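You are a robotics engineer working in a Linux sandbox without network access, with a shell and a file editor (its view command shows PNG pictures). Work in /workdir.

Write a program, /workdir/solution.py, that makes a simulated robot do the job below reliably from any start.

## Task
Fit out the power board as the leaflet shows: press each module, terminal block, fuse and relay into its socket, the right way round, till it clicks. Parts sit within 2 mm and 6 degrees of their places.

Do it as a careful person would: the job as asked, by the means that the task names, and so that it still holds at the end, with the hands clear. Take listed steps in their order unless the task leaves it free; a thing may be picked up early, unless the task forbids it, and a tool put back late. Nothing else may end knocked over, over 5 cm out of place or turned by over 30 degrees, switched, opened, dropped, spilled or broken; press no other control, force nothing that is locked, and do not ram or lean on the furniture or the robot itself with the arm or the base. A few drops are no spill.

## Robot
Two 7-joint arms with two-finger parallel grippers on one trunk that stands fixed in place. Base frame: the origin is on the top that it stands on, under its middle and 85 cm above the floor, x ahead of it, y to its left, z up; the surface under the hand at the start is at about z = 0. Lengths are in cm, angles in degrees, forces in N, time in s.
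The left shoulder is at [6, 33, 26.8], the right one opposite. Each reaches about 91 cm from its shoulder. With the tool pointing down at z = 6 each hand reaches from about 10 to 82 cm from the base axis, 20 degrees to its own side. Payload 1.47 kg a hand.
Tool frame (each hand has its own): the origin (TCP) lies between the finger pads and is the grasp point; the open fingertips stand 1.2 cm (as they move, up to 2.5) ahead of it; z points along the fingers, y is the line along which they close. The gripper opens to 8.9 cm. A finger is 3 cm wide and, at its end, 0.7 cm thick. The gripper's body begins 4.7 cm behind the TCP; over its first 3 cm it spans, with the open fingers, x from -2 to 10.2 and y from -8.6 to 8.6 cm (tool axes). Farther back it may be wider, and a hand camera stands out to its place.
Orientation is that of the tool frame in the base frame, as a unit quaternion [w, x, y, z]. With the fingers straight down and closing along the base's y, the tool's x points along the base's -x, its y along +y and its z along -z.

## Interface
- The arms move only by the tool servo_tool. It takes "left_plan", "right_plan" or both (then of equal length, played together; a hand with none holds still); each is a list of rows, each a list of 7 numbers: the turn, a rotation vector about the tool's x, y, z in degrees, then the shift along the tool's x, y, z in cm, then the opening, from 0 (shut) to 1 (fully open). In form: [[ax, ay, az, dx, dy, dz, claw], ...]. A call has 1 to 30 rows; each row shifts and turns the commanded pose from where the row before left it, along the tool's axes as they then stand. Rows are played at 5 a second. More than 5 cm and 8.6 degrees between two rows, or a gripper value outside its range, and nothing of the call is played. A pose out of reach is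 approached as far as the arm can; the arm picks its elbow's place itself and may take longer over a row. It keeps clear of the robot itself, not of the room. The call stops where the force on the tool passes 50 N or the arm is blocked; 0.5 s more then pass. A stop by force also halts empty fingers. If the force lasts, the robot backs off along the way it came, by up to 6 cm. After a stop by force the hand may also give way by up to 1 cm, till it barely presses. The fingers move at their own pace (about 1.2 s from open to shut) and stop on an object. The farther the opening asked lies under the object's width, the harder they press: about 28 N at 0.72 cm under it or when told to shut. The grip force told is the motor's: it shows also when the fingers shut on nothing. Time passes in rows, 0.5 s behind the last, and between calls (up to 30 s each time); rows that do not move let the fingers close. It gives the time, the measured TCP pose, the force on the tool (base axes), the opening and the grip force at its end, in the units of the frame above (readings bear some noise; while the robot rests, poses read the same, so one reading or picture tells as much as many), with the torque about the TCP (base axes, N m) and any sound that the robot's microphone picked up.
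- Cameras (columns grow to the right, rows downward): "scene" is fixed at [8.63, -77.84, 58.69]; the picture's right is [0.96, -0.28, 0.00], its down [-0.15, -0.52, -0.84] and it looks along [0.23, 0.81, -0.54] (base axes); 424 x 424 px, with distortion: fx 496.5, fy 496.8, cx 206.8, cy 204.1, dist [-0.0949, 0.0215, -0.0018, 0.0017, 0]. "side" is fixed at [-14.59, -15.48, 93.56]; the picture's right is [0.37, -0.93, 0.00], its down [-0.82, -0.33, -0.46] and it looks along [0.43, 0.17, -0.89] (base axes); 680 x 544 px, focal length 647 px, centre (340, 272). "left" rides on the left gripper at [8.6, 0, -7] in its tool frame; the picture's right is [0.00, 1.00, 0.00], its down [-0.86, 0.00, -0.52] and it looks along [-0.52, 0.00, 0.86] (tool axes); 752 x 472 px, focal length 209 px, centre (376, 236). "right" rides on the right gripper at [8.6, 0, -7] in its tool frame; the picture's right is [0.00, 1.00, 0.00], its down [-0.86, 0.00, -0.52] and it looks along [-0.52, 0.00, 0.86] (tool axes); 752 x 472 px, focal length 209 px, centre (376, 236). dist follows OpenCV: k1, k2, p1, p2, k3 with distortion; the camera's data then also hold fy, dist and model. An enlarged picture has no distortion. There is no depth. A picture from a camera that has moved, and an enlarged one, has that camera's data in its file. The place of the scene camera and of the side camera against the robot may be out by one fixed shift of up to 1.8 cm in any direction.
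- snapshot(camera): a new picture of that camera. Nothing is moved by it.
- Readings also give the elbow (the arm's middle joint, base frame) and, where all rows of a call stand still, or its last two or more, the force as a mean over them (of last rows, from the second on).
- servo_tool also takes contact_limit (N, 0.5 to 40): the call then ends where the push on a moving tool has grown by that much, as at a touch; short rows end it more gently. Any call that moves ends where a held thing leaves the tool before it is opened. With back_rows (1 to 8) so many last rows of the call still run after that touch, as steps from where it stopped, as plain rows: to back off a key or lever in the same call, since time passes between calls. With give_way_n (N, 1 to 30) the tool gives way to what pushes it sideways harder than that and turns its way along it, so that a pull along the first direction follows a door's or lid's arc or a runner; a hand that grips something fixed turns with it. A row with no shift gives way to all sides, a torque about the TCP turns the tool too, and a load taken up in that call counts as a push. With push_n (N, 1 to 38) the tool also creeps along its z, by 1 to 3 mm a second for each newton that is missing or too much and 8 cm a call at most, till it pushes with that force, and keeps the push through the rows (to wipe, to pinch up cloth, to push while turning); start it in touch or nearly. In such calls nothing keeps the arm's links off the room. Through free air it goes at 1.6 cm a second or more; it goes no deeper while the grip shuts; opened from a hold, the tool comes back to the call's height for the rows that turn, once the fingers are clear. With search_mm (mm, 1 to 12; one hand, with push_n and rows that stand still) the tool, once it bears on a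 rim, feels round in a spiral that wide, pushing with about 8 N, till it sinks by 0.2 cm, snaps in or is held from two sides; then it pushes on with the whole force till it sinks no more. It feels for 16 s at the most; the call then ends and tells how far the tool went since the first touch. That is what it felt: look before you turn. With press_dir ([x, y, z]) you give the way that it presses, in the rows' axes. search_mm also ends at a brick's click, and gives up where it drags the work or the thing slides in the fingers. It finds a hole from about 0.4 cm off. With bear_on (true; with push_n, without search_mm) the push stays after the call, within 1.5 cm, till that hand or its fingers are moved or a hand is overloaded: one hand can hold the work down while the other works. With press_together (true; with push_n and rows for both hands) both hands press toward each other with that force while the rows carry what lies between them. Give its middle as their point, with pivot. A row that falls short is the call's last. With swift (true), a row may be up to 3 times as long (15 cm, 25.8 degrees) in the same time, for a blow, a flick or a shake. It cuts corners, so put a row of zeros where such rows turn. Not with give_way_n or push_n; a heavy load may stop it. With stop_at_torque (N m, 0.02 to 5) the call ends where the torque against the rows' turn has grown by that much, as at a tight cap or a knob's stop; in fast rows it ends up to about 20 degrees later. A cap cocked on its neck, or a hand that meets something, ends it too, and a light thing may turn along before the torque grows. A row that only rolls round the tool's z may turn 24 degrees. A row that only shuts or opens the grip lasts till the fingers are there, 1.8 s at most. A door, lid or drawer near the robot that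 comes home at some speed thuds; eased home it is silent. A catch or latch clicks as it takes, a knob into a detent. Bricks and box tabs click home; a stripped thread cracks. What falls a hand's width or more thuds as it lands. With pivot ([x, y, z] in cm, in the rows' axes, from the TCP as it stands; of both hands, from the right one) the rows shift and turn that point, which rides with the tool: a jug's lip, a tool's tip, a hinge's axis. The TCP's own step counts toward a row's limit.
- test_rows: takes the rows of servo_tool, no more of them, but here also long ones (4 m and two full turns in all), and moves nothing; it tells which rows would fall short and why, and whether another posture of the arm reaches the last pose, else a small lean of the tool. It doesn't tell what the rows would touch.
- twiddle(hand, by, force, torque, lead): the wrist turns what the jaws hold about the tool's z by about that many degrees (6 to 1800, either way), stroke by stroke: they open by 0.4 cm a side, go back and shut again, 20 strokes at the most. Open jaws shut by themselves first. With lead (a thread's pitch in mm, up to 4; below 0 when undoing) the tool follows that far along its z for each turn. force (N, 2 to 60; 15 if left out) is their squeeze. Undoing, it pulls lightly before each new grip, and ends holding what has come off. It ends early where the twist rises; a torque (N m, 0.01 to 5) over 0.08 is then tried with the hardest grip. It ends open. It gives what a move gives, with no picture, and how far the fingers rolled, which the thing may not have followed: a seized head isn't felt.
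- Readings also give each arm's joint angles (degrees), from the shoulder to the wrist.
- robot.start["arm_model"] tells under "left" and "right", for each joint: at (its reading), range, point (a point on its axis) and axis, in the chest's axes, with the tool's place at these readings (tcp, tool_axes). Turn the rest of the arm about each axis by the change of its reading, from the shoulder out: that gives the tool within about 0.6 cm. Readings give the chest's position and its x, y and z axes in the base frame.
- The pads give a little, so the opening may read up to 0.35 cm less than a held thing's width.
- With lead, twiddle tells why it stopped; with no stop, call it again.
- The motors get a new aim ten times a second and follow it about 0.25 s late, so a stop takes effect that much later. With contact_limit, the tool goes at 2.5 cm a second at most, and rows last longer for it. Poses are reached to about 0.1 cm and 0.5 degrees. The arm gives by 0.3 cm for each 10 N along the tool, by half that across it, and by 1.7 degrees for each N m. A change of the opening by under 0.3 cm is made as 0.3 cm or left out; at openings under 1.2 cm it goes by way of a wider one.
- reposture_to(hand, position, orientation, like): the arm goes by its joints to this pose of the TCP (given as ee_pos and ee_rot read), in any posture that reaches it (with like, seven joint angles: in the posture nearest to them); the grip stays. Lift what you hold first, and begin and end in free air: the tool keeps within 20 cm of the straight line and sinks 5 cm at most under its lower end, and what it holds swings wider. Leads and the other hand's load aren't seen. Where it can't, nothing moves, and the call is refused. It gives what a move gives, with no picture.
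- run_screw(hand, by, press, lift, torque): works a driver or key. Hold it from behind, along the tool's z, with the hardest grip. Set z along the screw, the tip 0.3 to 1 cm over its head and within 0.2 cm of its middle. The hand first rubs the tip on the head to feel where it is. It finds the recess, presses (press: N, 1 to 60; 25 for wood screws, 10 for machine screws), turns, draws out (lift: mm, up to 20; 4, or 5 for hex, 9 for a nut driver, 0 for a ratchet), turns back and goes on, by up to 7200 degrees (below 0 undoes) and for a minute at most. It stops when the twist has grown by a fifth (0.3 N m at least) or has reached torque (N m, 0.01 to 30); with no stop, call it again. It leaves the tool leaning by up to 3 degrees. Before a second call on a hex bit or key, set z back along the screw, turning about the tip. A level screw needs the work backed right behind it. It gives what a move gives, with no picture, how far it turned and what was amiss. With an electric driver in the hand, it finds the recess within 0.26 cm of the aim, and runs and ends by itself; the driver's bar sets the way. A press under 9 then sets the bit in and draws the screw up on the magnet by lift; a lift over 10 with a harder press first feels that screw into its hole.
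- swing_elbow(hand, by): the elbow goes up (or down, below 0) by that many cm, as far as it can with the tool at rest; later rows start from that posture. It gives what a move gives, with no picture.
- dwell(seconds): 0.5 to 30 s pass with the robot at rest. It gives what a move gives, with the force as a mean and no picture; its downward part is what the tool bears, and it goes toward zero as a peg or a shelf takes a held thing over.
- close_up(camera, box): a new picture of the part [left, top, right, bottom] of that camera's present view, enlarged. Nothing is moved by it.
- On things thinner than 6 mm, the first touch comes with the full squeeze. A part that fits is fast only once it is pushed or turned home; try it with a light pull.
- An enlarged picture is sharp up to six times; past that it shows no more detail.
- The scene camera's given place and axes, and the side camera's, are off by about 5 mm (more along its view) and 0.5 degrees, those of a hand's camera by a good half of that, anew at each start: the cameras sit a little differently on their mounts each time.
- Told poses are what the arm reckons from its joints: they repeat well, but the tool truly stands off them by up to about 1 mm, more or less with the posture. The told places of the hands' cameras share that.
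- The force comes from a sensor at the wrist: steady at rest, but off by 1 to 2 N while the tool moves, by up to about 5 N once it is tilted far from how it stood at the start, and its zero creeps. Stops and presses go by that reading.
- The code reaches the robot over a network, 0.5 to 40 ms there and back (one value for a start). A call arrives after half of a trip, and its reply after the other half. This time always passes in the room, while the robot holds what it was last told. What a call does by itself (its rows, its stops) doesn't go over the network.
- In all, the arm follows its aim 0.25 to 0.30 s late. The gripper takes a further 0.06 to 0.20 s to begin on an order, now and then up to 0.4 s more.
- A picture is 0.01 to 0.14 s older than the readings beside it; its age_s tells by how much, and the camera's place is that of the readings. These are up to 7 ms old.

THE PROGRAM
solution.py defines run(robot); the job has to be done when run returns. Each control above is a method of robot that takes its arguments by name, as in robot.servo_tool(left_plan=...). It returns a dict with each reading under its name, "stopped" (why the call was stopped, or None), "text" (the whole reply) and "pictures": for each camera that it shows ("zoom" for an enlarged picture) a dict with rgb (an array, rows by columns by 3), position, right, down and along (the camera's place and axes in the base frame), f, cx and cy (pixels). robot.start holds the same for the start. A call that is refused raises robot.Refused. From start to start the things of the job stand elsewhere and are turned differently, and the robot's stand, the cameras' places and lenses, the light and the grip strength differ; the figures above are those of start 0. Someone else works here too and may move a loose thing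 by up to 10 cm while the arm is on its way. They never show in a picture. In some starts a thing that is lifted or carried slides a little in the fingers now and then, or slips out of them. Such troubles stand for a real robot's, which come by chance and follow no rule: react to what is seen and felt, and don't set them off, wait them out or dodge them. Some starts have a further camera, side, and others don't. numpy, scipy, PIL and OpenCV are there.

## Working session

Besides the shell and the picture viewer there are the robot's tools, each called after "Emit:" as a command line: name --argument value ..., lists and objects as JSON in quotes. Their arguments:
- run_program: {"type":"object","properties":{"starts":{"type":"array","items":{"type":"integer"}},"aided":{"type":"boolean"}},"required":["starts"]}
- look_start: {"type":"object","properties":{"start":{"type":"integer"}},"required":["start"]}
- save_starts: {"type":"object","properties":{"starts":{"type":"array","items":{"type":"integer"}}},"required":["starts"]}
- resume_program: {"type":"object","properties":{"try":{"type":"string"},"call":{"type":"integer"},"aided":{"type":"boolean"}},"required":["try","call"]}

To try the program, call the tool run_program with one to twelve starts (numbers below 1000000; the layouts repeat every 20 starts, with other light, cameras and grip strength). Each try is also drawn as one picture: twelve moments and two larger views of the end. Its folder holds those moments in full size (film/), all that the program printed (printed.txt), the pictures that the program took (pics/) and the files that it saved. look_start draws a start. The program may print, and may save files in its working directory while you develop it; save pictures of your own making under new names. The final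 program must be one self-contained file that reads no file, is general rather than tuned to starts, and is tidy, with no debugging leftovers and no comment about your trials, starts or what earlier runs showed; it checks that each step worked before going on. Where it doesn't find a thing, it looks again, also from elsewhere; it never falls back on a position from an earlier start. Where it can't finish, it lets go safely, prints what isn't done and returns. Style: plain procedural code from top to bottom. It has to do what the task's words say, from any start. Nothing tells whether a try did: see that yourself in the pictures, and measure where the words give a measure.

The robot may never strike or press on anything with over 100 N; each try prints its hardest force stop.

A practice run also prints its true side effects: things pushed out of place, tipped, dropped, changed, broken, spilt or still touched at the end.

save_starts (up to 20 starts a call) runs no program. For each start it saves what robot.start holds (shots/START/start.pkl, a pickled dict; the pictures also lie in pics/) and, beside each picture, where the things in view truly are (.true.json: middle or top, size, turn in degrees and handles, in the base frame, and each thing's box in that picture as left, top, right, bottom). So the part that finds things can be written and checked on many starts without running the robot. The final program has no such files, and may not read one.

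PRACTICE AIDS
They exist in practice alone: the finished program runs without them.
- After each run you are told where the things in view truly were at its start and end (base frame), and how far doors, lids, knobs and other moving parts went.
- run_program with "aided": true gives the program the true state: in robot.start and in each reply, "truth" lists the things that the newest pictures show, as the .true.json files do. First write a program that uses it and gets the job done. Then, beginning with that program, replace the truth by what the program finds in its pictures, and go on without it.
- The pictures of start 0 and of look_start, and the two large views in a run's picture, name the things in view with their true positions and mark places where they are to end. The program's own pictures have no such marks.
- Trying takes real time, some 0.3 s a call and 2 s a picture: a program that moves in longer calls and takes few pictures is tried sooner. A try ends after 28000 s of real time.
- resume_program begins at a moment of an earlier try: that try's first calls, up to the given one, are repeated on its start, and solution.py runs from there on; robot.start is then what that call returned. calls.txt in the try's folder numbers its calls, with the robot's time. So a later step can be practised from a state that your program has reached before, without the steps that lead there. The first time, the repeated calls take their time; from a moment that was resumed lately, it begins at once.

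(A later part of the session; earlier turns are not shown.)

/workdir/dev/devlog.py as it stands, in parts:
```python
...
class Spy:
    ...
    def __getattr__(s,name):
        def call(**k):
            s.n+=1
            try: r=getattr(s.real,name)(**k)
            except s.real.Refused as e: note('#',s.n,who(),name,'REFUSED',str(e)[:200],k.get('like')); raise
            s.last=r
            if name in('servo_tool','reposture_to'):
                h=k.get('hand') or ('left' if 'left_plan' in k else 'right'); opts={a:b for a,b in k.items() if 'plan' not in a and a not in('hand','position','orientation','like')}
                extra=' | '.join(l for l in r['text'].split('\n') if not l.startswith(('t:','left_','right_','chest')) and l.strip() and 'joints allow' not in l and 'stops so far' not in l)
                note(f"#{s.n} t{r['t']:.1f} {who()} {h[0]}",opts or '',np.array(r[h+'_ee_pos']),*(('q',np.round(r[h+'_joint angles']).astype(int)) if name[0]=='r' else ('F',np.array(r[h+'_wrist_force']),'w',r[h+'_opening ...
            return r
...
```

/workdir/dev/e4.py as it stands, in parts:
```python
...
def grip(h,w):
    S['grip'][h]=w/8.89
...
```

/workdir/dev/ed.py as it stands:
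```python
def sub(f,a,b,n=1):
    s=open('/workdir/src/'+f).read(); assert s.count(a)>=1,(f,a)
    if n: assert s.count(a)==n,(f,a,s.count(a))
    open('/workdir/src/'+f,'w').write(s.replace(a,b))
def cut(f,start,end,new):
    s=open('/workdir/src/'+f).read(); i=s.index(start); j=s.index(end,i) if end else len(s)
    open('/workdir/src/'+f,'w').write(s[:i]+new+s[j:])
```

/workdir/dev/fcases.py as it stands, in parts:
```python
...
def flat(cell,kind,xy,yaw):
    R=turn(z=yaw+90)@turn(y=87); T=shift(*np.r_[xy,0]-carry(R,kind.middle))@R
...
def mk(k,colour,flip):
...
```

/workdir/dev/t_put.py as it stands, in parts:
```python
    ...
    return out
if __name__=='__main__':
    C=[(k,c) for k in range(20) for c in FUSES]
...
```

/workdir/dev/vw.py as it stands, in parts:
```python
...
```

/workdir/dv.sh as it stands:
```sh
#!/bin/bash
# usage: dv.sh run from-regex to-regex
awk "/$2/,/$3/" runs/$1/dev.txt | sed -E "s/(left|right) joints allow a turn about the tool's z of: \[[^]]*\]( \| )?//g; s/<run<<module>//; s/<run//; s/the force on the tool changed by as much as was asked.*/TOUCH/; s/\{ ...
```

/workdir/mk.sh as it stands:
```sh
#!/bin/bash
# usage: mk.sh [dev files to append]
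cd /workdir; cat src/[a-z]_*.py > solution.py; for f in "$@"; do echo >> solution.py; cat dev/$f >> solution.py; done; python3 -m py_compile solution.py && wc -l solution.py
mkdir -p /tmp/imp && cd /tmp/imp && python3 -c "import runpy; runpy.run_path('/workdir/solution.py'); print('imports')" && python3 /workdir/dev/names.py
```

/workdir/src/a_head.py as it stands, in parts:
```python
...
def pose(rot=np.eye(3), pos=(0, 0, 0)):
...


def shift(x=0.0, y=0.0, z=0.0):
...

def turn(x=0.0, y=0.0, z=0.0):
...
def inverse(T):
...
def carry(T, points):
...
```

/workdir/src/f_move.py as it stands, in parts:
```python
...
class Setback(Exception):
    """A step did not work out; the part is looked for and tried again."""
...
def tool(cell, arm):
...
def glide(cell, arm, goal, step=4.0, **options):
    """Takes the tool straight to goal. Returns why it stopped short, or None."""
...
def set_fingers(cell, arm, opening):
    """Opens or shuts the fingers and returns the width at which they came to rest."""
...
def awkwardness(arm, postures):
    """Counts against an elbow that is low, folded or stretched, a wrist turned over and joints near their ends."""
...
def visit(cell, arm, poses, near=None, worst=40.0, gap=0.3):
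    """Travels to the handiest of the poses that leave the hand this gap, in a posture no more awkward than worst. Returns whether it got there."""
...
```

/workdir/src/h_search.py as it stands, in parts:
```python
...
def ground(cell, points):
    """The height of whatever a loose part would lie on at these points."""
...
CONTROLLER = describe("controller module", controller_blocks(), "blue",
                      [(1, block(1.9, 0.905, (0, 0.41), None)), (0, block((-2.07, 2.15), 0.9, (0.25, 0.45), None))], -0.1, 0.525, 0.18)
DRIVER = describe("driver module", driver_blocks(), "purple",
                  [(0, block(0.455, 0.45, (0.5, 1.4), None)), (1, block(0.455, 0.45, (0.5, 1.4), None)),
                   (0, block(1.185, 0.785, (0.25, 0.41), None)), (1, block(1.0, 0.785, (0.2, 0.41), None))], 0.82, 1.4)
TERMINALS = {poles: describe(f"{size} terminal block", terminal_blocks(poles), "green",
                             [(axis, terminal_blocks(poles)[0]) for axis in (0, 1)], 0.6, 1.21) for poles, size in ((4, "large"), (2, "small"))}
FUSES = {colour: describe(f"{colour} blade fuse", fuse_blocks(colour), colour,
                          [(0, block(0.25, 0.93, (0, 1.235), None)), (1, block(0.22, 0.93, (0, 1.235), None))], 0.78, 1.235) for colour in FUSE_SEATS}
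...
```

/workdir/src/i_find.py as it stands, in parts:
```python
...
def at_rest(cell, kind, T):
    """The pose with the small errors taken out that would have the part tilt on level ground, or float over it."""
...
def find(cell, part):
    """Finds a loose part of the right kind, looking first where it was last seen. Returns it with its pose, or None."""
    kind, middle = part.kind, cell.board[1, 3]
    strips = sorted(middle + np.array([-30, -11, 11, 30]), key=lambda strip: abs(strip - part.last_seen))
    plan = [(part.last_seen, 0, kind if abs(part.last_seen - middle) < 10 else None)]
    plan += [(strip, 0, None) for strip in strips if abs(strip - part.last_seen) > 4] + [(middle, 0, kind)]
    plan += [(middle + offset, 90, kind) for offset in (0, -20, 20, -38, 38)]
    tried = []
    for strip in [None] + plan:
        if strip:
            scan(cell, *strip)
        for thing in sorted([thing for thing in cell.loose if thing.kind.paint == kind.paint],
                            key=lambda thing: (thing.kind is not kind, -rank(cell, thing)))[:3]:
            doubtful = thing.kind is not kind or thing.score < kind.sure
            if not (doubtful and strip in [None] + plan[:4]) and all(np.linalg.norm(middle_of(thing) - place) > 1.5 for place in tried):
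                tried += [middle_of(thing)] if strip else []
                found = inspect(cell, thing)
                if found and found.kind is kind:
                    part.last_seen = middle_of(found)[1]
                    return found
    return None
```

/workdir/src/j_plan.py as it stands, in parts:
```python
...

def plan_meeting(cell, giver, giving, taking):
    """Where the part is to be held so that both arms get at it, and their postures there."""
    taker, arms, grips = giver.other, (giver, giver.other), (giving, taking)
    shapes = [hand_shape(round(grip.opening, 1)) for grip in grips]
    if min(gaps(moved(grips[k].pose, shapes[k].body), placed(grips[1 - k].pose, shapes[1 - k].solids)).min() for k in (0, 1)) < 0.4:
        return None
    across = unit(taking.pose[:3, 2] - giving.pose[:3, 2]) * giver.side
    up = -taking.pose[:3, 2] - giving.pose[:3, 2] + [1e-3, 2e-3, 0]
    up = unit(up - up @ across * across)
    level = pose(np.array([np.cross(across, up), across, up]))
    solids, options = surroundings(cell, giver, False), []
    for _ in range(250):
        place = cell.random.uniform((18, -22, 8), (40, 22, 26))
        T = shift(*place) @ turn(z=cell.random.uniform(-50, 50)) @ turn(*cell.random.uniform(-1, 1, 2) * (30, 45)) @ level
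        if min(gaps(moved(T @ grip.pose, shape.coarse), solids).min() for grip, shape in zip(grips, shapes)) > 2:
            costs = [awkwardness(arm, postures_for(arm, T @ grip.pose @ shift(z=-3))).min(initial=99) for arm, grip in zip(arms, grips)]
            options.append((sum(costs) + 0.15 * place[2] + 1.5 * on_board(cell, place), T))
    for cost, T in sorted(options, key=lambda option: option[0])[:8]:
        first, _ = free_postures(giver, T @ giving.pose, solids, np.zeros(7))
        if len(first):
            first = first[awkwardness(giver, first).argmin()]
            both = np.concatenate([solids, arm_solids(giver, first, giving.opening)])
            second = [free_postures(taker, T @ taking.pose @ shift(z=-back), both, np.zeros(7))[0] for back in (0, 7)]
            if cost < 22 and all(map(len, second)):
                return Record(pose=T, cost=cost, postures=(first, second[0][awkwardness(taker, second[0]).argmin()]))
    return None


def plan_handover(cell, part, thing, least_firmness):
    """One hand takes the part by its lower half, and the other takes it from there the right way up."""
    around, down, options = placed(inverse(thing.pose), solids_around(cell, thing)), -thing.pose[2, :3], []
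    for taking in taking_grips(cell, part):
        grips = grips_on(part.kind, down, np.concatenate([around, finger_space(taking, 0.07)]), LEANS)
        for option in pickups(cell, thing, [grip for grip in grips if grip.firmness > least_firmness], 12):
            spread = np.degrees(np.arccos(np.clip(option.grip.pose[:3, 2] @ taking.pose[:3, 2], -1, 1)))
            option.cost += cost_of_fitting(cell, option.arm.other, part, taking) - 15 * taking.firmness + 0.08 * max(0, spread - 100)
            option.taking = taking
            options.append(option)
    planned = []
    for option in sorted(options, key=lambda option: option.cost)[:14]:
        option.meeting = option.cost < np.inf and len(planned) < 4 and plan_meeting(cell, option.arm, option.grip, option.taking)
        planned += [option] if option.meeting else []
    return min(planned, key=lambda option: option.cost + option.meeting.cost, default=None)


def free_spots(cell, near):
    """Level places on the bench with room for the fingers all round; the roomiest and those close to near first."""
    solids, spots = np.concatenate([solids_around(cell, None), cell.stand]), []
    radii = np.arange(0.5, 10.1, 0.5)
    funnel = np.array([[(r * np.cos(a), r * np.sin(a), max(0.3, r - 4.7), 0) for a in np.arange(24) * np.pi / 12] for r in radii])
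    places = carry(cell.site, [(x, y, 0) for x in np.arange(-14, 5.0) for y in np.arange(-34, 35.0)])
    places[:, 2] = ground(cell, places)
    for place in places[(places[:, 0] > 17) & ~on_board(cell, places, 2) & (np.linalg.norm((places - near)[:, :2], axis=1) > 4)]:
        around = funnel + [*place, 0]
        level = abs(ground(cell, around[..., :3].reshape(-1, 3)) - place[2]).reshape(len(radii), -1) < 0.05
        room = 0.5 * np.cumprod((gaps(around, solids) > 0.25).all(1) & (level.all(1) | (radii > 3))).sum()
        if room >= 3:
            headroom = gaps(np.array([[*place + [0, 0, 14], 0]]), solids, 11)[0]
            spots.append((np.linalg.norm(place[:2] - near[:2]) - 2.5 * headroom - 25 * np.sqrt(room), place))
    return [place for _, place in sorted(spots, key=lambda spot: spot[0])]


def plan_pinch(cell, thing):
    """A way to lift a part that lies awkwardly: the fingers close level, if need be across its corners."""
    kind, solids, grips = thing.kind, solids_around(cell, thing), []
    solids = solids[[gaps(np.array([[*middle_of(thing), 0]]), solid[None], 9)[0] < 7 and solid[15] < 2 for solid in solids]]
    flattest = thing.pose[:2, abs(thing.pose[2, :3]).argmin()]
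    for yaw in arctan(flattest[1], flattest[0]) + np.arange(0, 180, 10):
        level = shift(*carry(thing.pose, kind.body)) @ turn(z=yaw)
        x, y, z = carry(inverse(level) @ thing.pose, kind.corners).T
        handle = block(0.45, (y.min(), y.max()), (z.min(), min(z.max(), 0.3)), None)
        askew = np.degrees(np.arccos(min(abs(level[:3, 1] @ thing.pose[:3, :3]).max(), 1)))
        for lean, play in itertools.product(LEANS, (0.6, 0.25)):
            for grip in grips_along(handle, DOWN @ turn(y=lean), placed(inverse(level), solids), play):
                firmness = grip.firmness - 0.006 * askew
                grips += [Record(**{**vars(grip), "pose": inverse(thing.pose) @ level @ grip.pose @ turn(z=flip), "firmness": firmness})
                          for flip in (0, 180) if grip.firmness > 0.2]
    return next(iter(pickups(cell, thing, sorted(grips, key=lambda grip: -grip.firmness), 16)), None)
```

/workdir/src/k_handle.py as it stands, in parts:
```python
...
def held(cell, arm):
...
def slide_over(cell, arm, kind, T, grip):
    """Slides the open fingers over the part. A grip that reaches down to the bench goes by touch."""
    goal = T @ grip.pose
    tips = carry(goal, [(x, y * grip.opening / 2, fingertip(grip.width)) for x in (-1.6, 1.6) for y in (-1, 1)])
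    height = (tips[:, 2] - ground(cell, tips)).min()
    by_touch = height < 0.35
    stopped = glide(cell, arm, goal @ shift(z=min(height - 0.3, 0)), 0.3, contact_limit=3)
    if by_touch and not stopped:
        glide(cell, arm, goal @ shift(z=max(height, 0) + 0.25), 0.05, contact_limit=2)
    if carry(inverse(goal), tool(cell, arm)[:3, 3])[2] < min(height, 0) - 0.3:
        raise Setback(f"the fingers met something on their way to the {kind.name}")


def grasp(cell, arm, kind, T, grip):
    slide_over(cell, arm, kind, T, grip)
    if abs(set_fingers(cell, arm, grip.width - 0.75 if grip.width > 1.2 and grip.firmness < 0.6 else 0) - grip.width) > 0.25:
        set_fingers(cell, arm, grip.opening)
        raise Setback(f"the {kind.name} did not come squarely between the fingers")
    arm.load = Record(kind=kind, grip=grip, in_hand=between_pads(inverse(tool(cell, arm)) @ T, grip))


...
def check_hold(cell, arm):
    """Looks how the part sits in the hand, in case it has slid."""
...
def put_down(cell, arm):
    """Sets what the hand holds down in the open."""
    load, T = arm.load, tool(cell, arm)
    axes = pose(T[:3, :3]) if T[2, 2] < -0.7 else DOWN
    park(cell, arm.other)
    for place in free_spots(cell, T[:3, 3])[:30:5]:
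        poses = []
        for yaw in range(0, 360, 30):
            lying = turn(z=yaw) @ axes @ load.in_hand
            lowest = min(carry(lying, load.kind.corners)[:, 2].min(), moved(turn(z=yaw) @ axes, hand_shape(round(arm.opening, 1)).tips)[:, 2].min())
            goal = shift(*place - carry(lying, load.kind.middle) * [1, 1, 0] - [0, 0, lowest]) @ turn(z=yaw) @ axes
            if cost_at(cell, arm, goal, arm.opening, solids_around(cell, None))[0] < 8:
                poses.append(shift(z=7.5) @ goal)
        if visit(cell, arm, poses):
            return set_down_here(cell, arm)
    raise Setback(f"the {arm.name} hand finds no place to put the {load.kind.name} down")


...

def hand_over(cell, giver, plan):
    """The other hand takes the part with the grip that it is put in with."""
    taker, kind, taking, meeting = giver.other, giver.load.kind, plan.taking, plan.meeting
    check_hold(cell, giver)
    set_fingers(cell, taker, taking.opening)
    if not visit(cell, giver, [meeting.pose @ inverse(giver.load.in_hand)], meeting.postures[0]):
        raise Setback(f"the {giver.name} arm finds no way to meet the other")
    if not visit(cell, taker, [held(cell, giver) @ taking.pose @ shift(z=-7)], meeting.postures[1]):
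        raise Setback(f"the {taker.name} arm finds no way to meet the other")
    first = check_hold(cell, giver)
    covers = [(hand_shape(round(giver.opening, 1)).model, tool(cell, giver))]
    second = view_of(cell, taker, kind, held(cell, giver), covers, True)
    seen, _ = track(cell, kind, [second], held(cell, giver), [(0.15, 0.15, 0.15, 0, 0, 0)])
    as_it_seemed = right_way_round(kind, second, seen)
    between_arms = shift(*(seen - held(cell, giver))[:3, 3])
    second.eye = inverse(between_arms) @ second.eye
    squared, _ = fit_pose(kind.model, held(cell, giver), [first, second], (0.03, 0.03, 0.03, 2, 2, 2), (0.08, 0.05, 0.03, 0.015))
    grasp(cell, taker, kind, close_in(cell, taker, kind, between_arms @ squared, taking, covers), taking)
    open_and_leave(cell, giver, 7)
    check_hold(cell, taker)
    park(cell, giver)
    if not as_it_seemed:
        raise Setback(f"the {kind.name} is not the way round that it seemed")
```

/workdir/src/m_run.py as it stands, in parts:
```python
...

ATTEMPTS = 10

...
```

```bash
cd /workdir && ./dv.sh 020_start62 "PLAN plan_handover right ax1 w1.86.3.1 f0.57" "did not come squarely" 190 | grep -v "swing<travel<park\|route\|swing<swing\|press<\|swing<travel<visit" | head -34; grep -B4 "PLAN plan_handover right ax1 w1.86.3.1 f0.57" runs/020_start62/dev.txt | cut -c1-200
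```

```text
PLAN plan_handover right ax1 w1.86/3.1 f0.57 tip [-1.15 0. -0.21] z [-0.71 0. 0.71] cost -19.1 1.6s 
 taking ax0 w0.50/1.7 f0.71 tip [0. 0. 0.78] z [ 0. 0. -1.] meet [31.68 1.84 25.68] 5.2
#398 t528.5 set_fingers<approach<pick_up r [ 25.56 -53.93 10.35] F [-0.6 0.9 -0.2] w 3.03 g 0.1 
 track track<close_in v [88] sup 0.32 d(tool) [ 0.01 -0.01 0.01] [0. 0. 0.]
#404 t541.0 close_in<pick_up<fit_once r cl6 [ 19.11 -42.43 4.63] F [-0.5 0.6 0. ] w 3.03 g 0.0 
 track track<close_in v [88, 89] sup 0.55 d(tool) [ 0. -0. -0.03] [0. 0. 0.]
#407 t543.0 close_in<pick_up<fit_once r cl6 [ 18.9 -42.54 4.42] F [-0.5 0.7 -0.2] w 3.03 g 0.1 
#408 t544.8 slide_over<grasp<pick_up r cl3 [ 17.6 -42.61 3.23] F [-0.6 0.7 -0.1] w 3.03 g 0.2 
#409 t548.1 slide_over<grasp<pick_up r cl2 [ 17.23 -42.63 2.84] F [-0.6 0.7 0.2] w 3.03 g 0.0 stopped in row 12 (right hand): TOUCH
#410 t550.1 set_fingers<grasp<pick_up r [ 17.24 -42.63 2.87] F [-0.7 0.8 0.2] w 1.85 g 23.7 
#411 t551.1 pick_up<fit_once<fit r [ 17.24 -42.63 4.02] F [-0.6 0.7 -0.2] w 1.85 g 22.8 
#412 t552.5 pick_up<fit_once<fit r [ 24.67 -41.98 10.33] F [-0.9 1. -0.3] w 1.85 g 23.6 
 track track<seen_in_hand v [90] sup 0.42 d(tool) [-0.01 -0.01 -0.02] [-0.09 -0.83 0.06]
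#415 t555.4 set_fingers<hand_over<fit_once l [27.53 57.94 30.42] F [-0.1 0. -0.1] w 1.63 g 0.0 
 track track<seen_in_hand v [91] sup 0.37 d(tool) [-0.01 -0.01 -0.01] [-0.1 0.57 0.09]
 track track<hand_over v [92] sup 0.42 d(tool) [-0.03 0.02 -0.02] [ 0. 0. -0.]
 track track<close_in v [93] sup 0.47 d(tool) [-0. 0.01 0. ] [ 0. 0. -0.]
#425 t572.3 close_in<hand_over<fit_once l cl6 [31.2 5.31 28.7 ] F [1.3 0.2 0.2] w 1.63 g 0.0 
 track track<close_in v [93, 94] sup 0.42 d(tool) [ 0. 0. -0.01] [ 0. 0. -0.]
#428 t574.4 close_in<hand_over<fit_once l cl6 [31.24 5.06 28.49] F [ 1.3 -0.1 0.3] w 1.63 g 0.0 
#429 t575.7 slide_over<grasp<hand_over l cl3 [31.38 4.39 27.92] F [1.3 1. 0.9] w 1.66 g 0.3 
#430 t581.3 set_fingers<grasp<hand_over l [31.27 4.39 27.77] F [-0.4 3.7 -1.3] w 0.96 g 28.2 
#431 t583.4 set_fingers<grasp<hand_over l [31.21 4.5 27.71] F [ 1.1 0.1 -0.1] w 1.66 g 0.0 
SETBACK grasp<hand_over<fit_once the blue blade fuse did not come squarely between the fingers
#394 t522.5 swing<travel<visit r  [ 25.48 -57.56  11.8 ] q [  27   13 -105  145 -130  -42 -108]  
#395 t523.6 swing<travel<visit r  [ 25.56 -53.93  10.36] q [  27   32  -92  138 -138  -52  -94]  
   pose_in blue blade fuse [86, 87] [ 17.01 -42.71   0.86] tilt 179 score 9.0 merit 0.41 lead 3.5
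PLAN plan_direct none 0.4s
PLAN plan_handover right ax1 w1.86/3.1 f0.57 tip [-1.15  0.   -0.21] z [-0.71  0.    0.71] cost -19.1 1.6s 
```

```bash
cd /workdir && export OMP_NUM_THREADS=1 OPENBLAS_NUM_THREADS=1; python3 dev/vw.py 020_start62 90 91 92 93 94 94r
```

```text
(no output)
```

View /tmp/m.png

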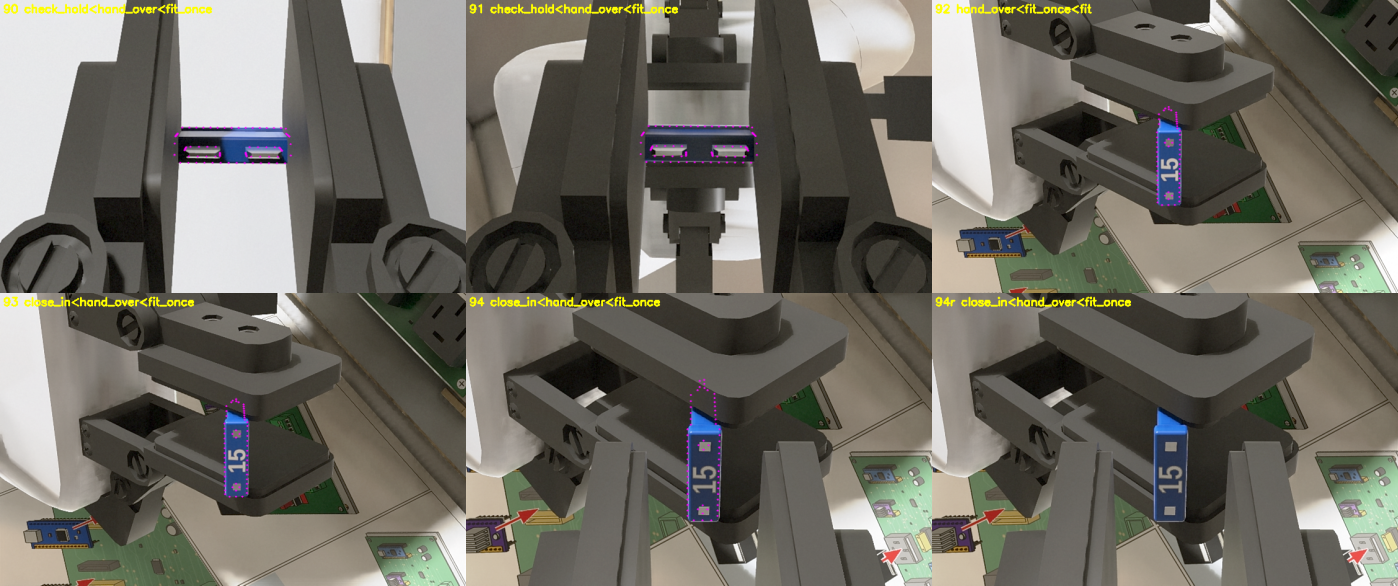

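```bash
cd /workdir && python3 - <<'E'
exec(open('/workdir/dev/ed.py').read())
cut('k_handle.py','''    height = (tips[:, 2] - ground(cell, tips)).min()''','def grasp(cell','''    height = (tips[:, 2] - ground(cell, tips)).min()
    by_touch = height < 0.6 and tips[:, 2].min() < carry(T, kind.corners)[:, 2].min() + 0.12
    stopped = glide(cell, arm, goal @ shift(z=by_touch * (min(height, 0) - 0.25)), 0.3, contact_limit=3)
    if by_touch and not stopped:
        glide(cell, arm, goal @ shift(z=max(height, 0) + 0.25), 0.05, contact_limit=2)
    if carry(inverse(goal), tool(cell, arm)[:3, 3])[2] < min(height, 0) - 0.3:
        raise Setback(f"the fingers met something on their way to the {kind.name}")


''')
cut('j_plan.py','''    return [place for _, place in sorted(spots''','def plan_pinch','''    spaced = []
    for _, place in sorted(spots, key=lambda spot: spot[0]):
        spaced += [place] if all(np.linalg.norm(place - other) > 2.9 for other in spaced) else []
    return spaced


''')
sub('k_handle.py','free_spots(cell, T[:3, 3])[:30:5]','free_spots(cell, T[:3, 3])')
E
./dv.sh 020_start67 "===== driver" "finds no way to meet" 190 | grep -v "pose_in" | tail -16;  ./dv.sh 020_start67 "===== yellow" "met something" 190 | tail -12
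```

```text
 route left 3 0.0s
#343 t554.5 swing<travel<visit l [32.86 30.86 29.62] q [ 28 -39 -6 139 -20 87 31] 
#344 t556.2 swing<travel<visit l [23.5 -7.45 17.87] q [ 50 -10 27 142 -43 40 72] 
#345 t558.6 swing<travel<visit l [ 32.4 -29.22 10.52] q [ 72 33 -7 108 -26 5 36] 
 track track<close_in v [75] sup 0.38 d(tool) [-0.12 -0.11 0.06] [0. 0. 0.]
#348 t562.9 close_in<pick_up<fit_once l cl6 [ 34.38 -31.99 5.5 ] F [-1.4 0.2 -1. ] w 2.72 g 0.0 
 track track<close_in v [75, 76] sup 0.35 d(tool) [ 0.01 -0. -0.02] [0. 0. 0.]
#351 t565.0 close_in<pick_up<fit_once l cl6 [ 34.5 -32.19 5.19] F [-1.3 0.3 -0.9] w 2.72 g 0.0 
#352 t567.2 slide_over<grasp<pick_up l cl3 [ 35.31 -33.33 3.35] F [-1.6 0.5 -1.1] w 2.72 g 0.2 
#353 t570.7 slide_over<grasp<pick_up l cl2 [ 35.42 -33.54 2.94] F [-1.4 0.3 -0.1] w 2.72 g 0.0 stopped in row 13 (left hand): TOUCH
#354 t571.9 set_fingers<grasp<pick_up l [ 35.43 -33.53 2.95] F [-1.3 0.7 -0.1] w 1.56 g 28.3 
#355 t572.9 pick_up<fit_once<fit l [ 35.42 -33.52 4.13] F [-1.3 0.4 -0.8] w 1.56 g 28.4 
#356 t575.0 pick_up<fit_once<fit l [ 32.41 -29.22 10.38] F [-1.5 0.3 -0.6] w 1.56 g 28.1 
 track track<seen_in_hand v [77] sup 0.25 d(tool) [ 0.19 0.01 -0.3 ] [-0. -1.65 -0.11]
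#359 t577.6 set_fingers<hand_over<fit_once r [ 27.55 -57.92 30.42] F [-0.3 0.6 0.1] w 2.04 g 0.1 
SETBACK hand_over<fit_once<fit the left arm finds no way to meet the other
 pose_in yellow blade fuse [159, 160, 161] [24.99 17.71 1.08] tilt 87 score 14.7 merit 0.37 lead 5.8
PLAN plan_direct none 0.6s
PLAN plan_handover none 0.3s
PLAN plan_pinch right ax2 w1.90/3.1 f0.59 tip [-0.21 -0.55 0.29] z [-1. -0. -0.05] cost -17.2 0.8s
#765 t1094.1 set_fingers<approach<pick_up r [19.9 11.09 10.76] F [-1.3 -0.1 0.2] w 3.09 g 0.0 
#766 t1095.7 swing<travel<visit r [25.56 17.65 10.9 ] q [ 65 22 4 109 -2 49 68] 
 track track<close_in v [162] sup 0.40 d(tool) [-0.05 0.03 -0.03] [0. 0. 0.]
#769 t1099.9 close_in<pick_up<fit_once r cl6 [25.5 17.59 4.85] F [-1. -0.2 0.3] w 3.09 g 0.0 
 track track<close_in v [162, 163] sup 0.40 d(tool) [-0. 0.01 -0.03] [0. 0. 0.]
#772 t1101.9 close_in<pick_up<fit_once r cl6 [25.5 17.61 4.46] F [-1.1 -0.2 0. ] w 3.09 g 0.0 
#773 t1103.0 slide_over<pinch<pick_up r cl3 [25.52 17.64 4.41] F [-0.9 -0.3 1. ] w 3.09 g 0.1 stopped in row 2 (right hand): TOUCH
SETBACK slide_over<pinch<pick_up the fingers met something on their way to the yellow blade fuse
```

```bash
cd /workdir && python3 - <<'E'
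exec(open('/workdir/dev/ed.py').read())
cut('k_handle.py','def hand_over','    first = check_hold','''def meet(cell, giver, taking, meeting):
    """Brings the part to the meeting place and the other hand to where it sees it, choosing another place if need be."""
    load = giver.load
    for _ in range(4):
        if (meeting and visit(cell, giver, [meeting.pose @ inverse(load.in_hand)], meeting.postures[0])
                and visit(cell, giver.other, [held(cell, giver) @ taking.pose @ shift(z=-7)], meeting.postures[1])):
            return
        meeting = plan_meeting(cell, giver, Record(pose=inverse(load.in_hand), opening=load.grip.opening), taking)
    raise Setback("the hands find no way to meet")


def hand_over(cell, giver, plan):
    """The other hand takes the part with the grip that it is put in with."""
    taker, kind, taking = giver.other, giver.load.kind, plan.taking
    check_hold(cell, giver)
    set_fingers(cell, taker, taking.opening)
    meet(cell, giver, taking, plan.meeting)
''')
sub('m_run.py','ATTEMPTS = 10','ATTEMPTS = 16')
sub('i_find.py','(0, -20, 20, -38, 38)','(0, -20, 20, -40, 40, -58)')
E
cd dev; cat > t_meet.py <<'E'
from fcases import *
import lib
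def job(a):
    k,w=a
    cell,me,part=mk(k,'yellow',0); out=[]
    src=open('/workdir/src/j_plan.py').read(); i=src.index('def plan_meeting'); j=src.index('def plan_handover')
    exec(src[i:j].replace('0.15 * place[2]','%g * place[2]'%w[0]).replace('range(250)','range(%d)'%w[1]).replace('(18, -22, 8), (40, 22, 26)','(18, -22, 8), (40, 22, %d)'%w[2]),lib.__dict__)
    cell.loose=[]
    for kind,n,R in ((FUSES['yellow'],6,None),(DRIVER,1,turn(y=180)),(TERMINALS[2],3,turn(x=90)),(CONTROLLER,0,turn(y=180))):
        P=flat(cell,kind,cell.board[:2,3]+[-2,-16],30) if R is None else at_rest(cell,kind,shift(*cell.board[:2,3]+[-2,-16],0.9-carry(R,kind.corners)[:,2].min())@turn(z=40)@R)
        t=Record(kind=kind,pose=P,score=9); t0=time.time(); p=lib.plan_handover(cell,cell.parts[n],t,0.2)
        out.append('none' if p is None else '%s awk%.1f %.1fs'%((p.meeting.pose[:3,3]-[*cell.board[:2,3],0]).round(0),sum(awkwardness(a,q[None])[0] for a,q in zip((p.arm,p.arm.other),p.meeting.postures)),time.time()-t0))
    return out
if __name__=='__main__':
    C=[(k,w) for w in ((0.15,250,26),(0.5,500,26),(0.8,500,22)) for k in (0,2,3,11)]
    for c,r in zip(C,Pool(2).imap(job,C)): print(c,*r,flush=True)
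E
export OMP_NUM_THREADS=1 OPENBLAS_NUM_THREADS=1; time python3 t_meet.py
```

```text
(0, (0.15, 250, 26)) [  2. -16.  14.] awk0.9 1.7s [ 11. -17.  24.] awk2.8 5.0s [  6. -16.  12.] awk0.0 2.1s [  6. -17.  16.] awk3.1 3.9s
(2, (0.15, 250, 26)) [ 7. -0. 13.] awk0.1 1.6s [11. -7. 24.] awk2.8 4.9s [ 7. -0. 11.] awk1.3 2.0s [10. -0. 22.] awk2.9 3.8s
(3, (0.15, 250, 26)) [  7. -16.  14.] awk0.9 1.4s [  4. -19.  24.] awk3.7 5.0s [  5. -15.  15.] awk2.2 1.9s [ 12. -16.  25.] awk3.5 3.7s
(11, (0.15, 250, 26)) [  7. -21.  14.] awk0.9 1.4s [11. 14. 20.] awk6.8 5.2s [  8. -16.  18.] awk0.5 1.9s [ 11. -22.  16.] awk3.2 3.9s
(0, (0.5, 500, 26)) [  0. -19.   9.] awk2.4 2.5s [  6. -18.  14.] awk2.8 5.4s [ -4. -14.  12.] awk1.0 2.9s [  8. -17.  16.] awk2.3 4.3s
(2, (0.5, 500, 26)) [ 8. -6. 11.] awk1.3 2.4s [ 6. -8. 14.] awk2.8 5.7s [ 8. -7. 11.] awk2.1 2.9s [ 8. -7. 19.] awk3.1 4.5s
(3, (0.5, 500, 26)) [  5. -19.   9.] awk2.4 2.1s [ 10. -18.  20.] awk3.9 5.9s [  6. -12.  15.] awk1.7 2.6s [ 12. -19.  24.] awk0.3 4.1s
(11, (0.5, 500, 26)) [  9. -21.  11.] awk1.7 2.2s [ 8. 19. 24.] awk3.6 5.6s [  5. -22.  12.] awk1.4 2.6s [ 10. -18.  17.] awk4.6 4.3s
(0, (0.8, 500, 22)) [  0. -19.   9.] awk2.4 2.4s [  5. -18.  17.] awk3.9 5.4s [ -4. -14.  11.] awk0.9 2.8s [  8. -17.  14.] awk2.5 4.3s
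(2, (0.8, 500, 22)) [ 8. -6. 10.] awk1.4 2.4s [ 7. -6. 21.] awk3.1 5.7s [ 8. -7. 10.] awk2.4 2.8s [ 8. -1. 16.] awk3.5 4.3s
(3, (0.8, 500, 22)) [  5. -19.   9.] awk2.4 2.0s [  6. -19.  18.] awk5.6 5.6s [-2. 18. 10.] awk4.8 2.5s [  8. -19.  18.] awk4.5 4.0s
(11, (0.8, 500, 22)) [  5. -24.   9.] awk2.4 2.0s [ 10. -23.  17.] awk3.9 5.7s [  1. -19.  11.] awk0.9 2.5s [  8. -23.  15.] awk4.1 4.1s
real	1m25.348s
user	2m45.764s
sys	0m1.792s
```

```bash
cd /workdir && python3 - <<'E'
exec(open('/workdir/dev/ed.py').read())
sub('j_plan.py','0.15 * place[2]','0.4 * place[2]')
sub('j_plan.py','range(250)','range(450)')
sub('j_plan.py','cost < 22 and','cost < 27 and')
E
sed -i "s/ and 'stops so far' not in l/ and 'stops so far' not in l and 'head pan' not in l/" dev/devlog.py; ./mk.sh devlog.py devrun.py | grep -v "unused local"
```

```text
2090 solution.py
imports
undefined: set() unused: {'terminal_blocks', 'fuse_blocks', 'inner', 'edge_colour'}
```

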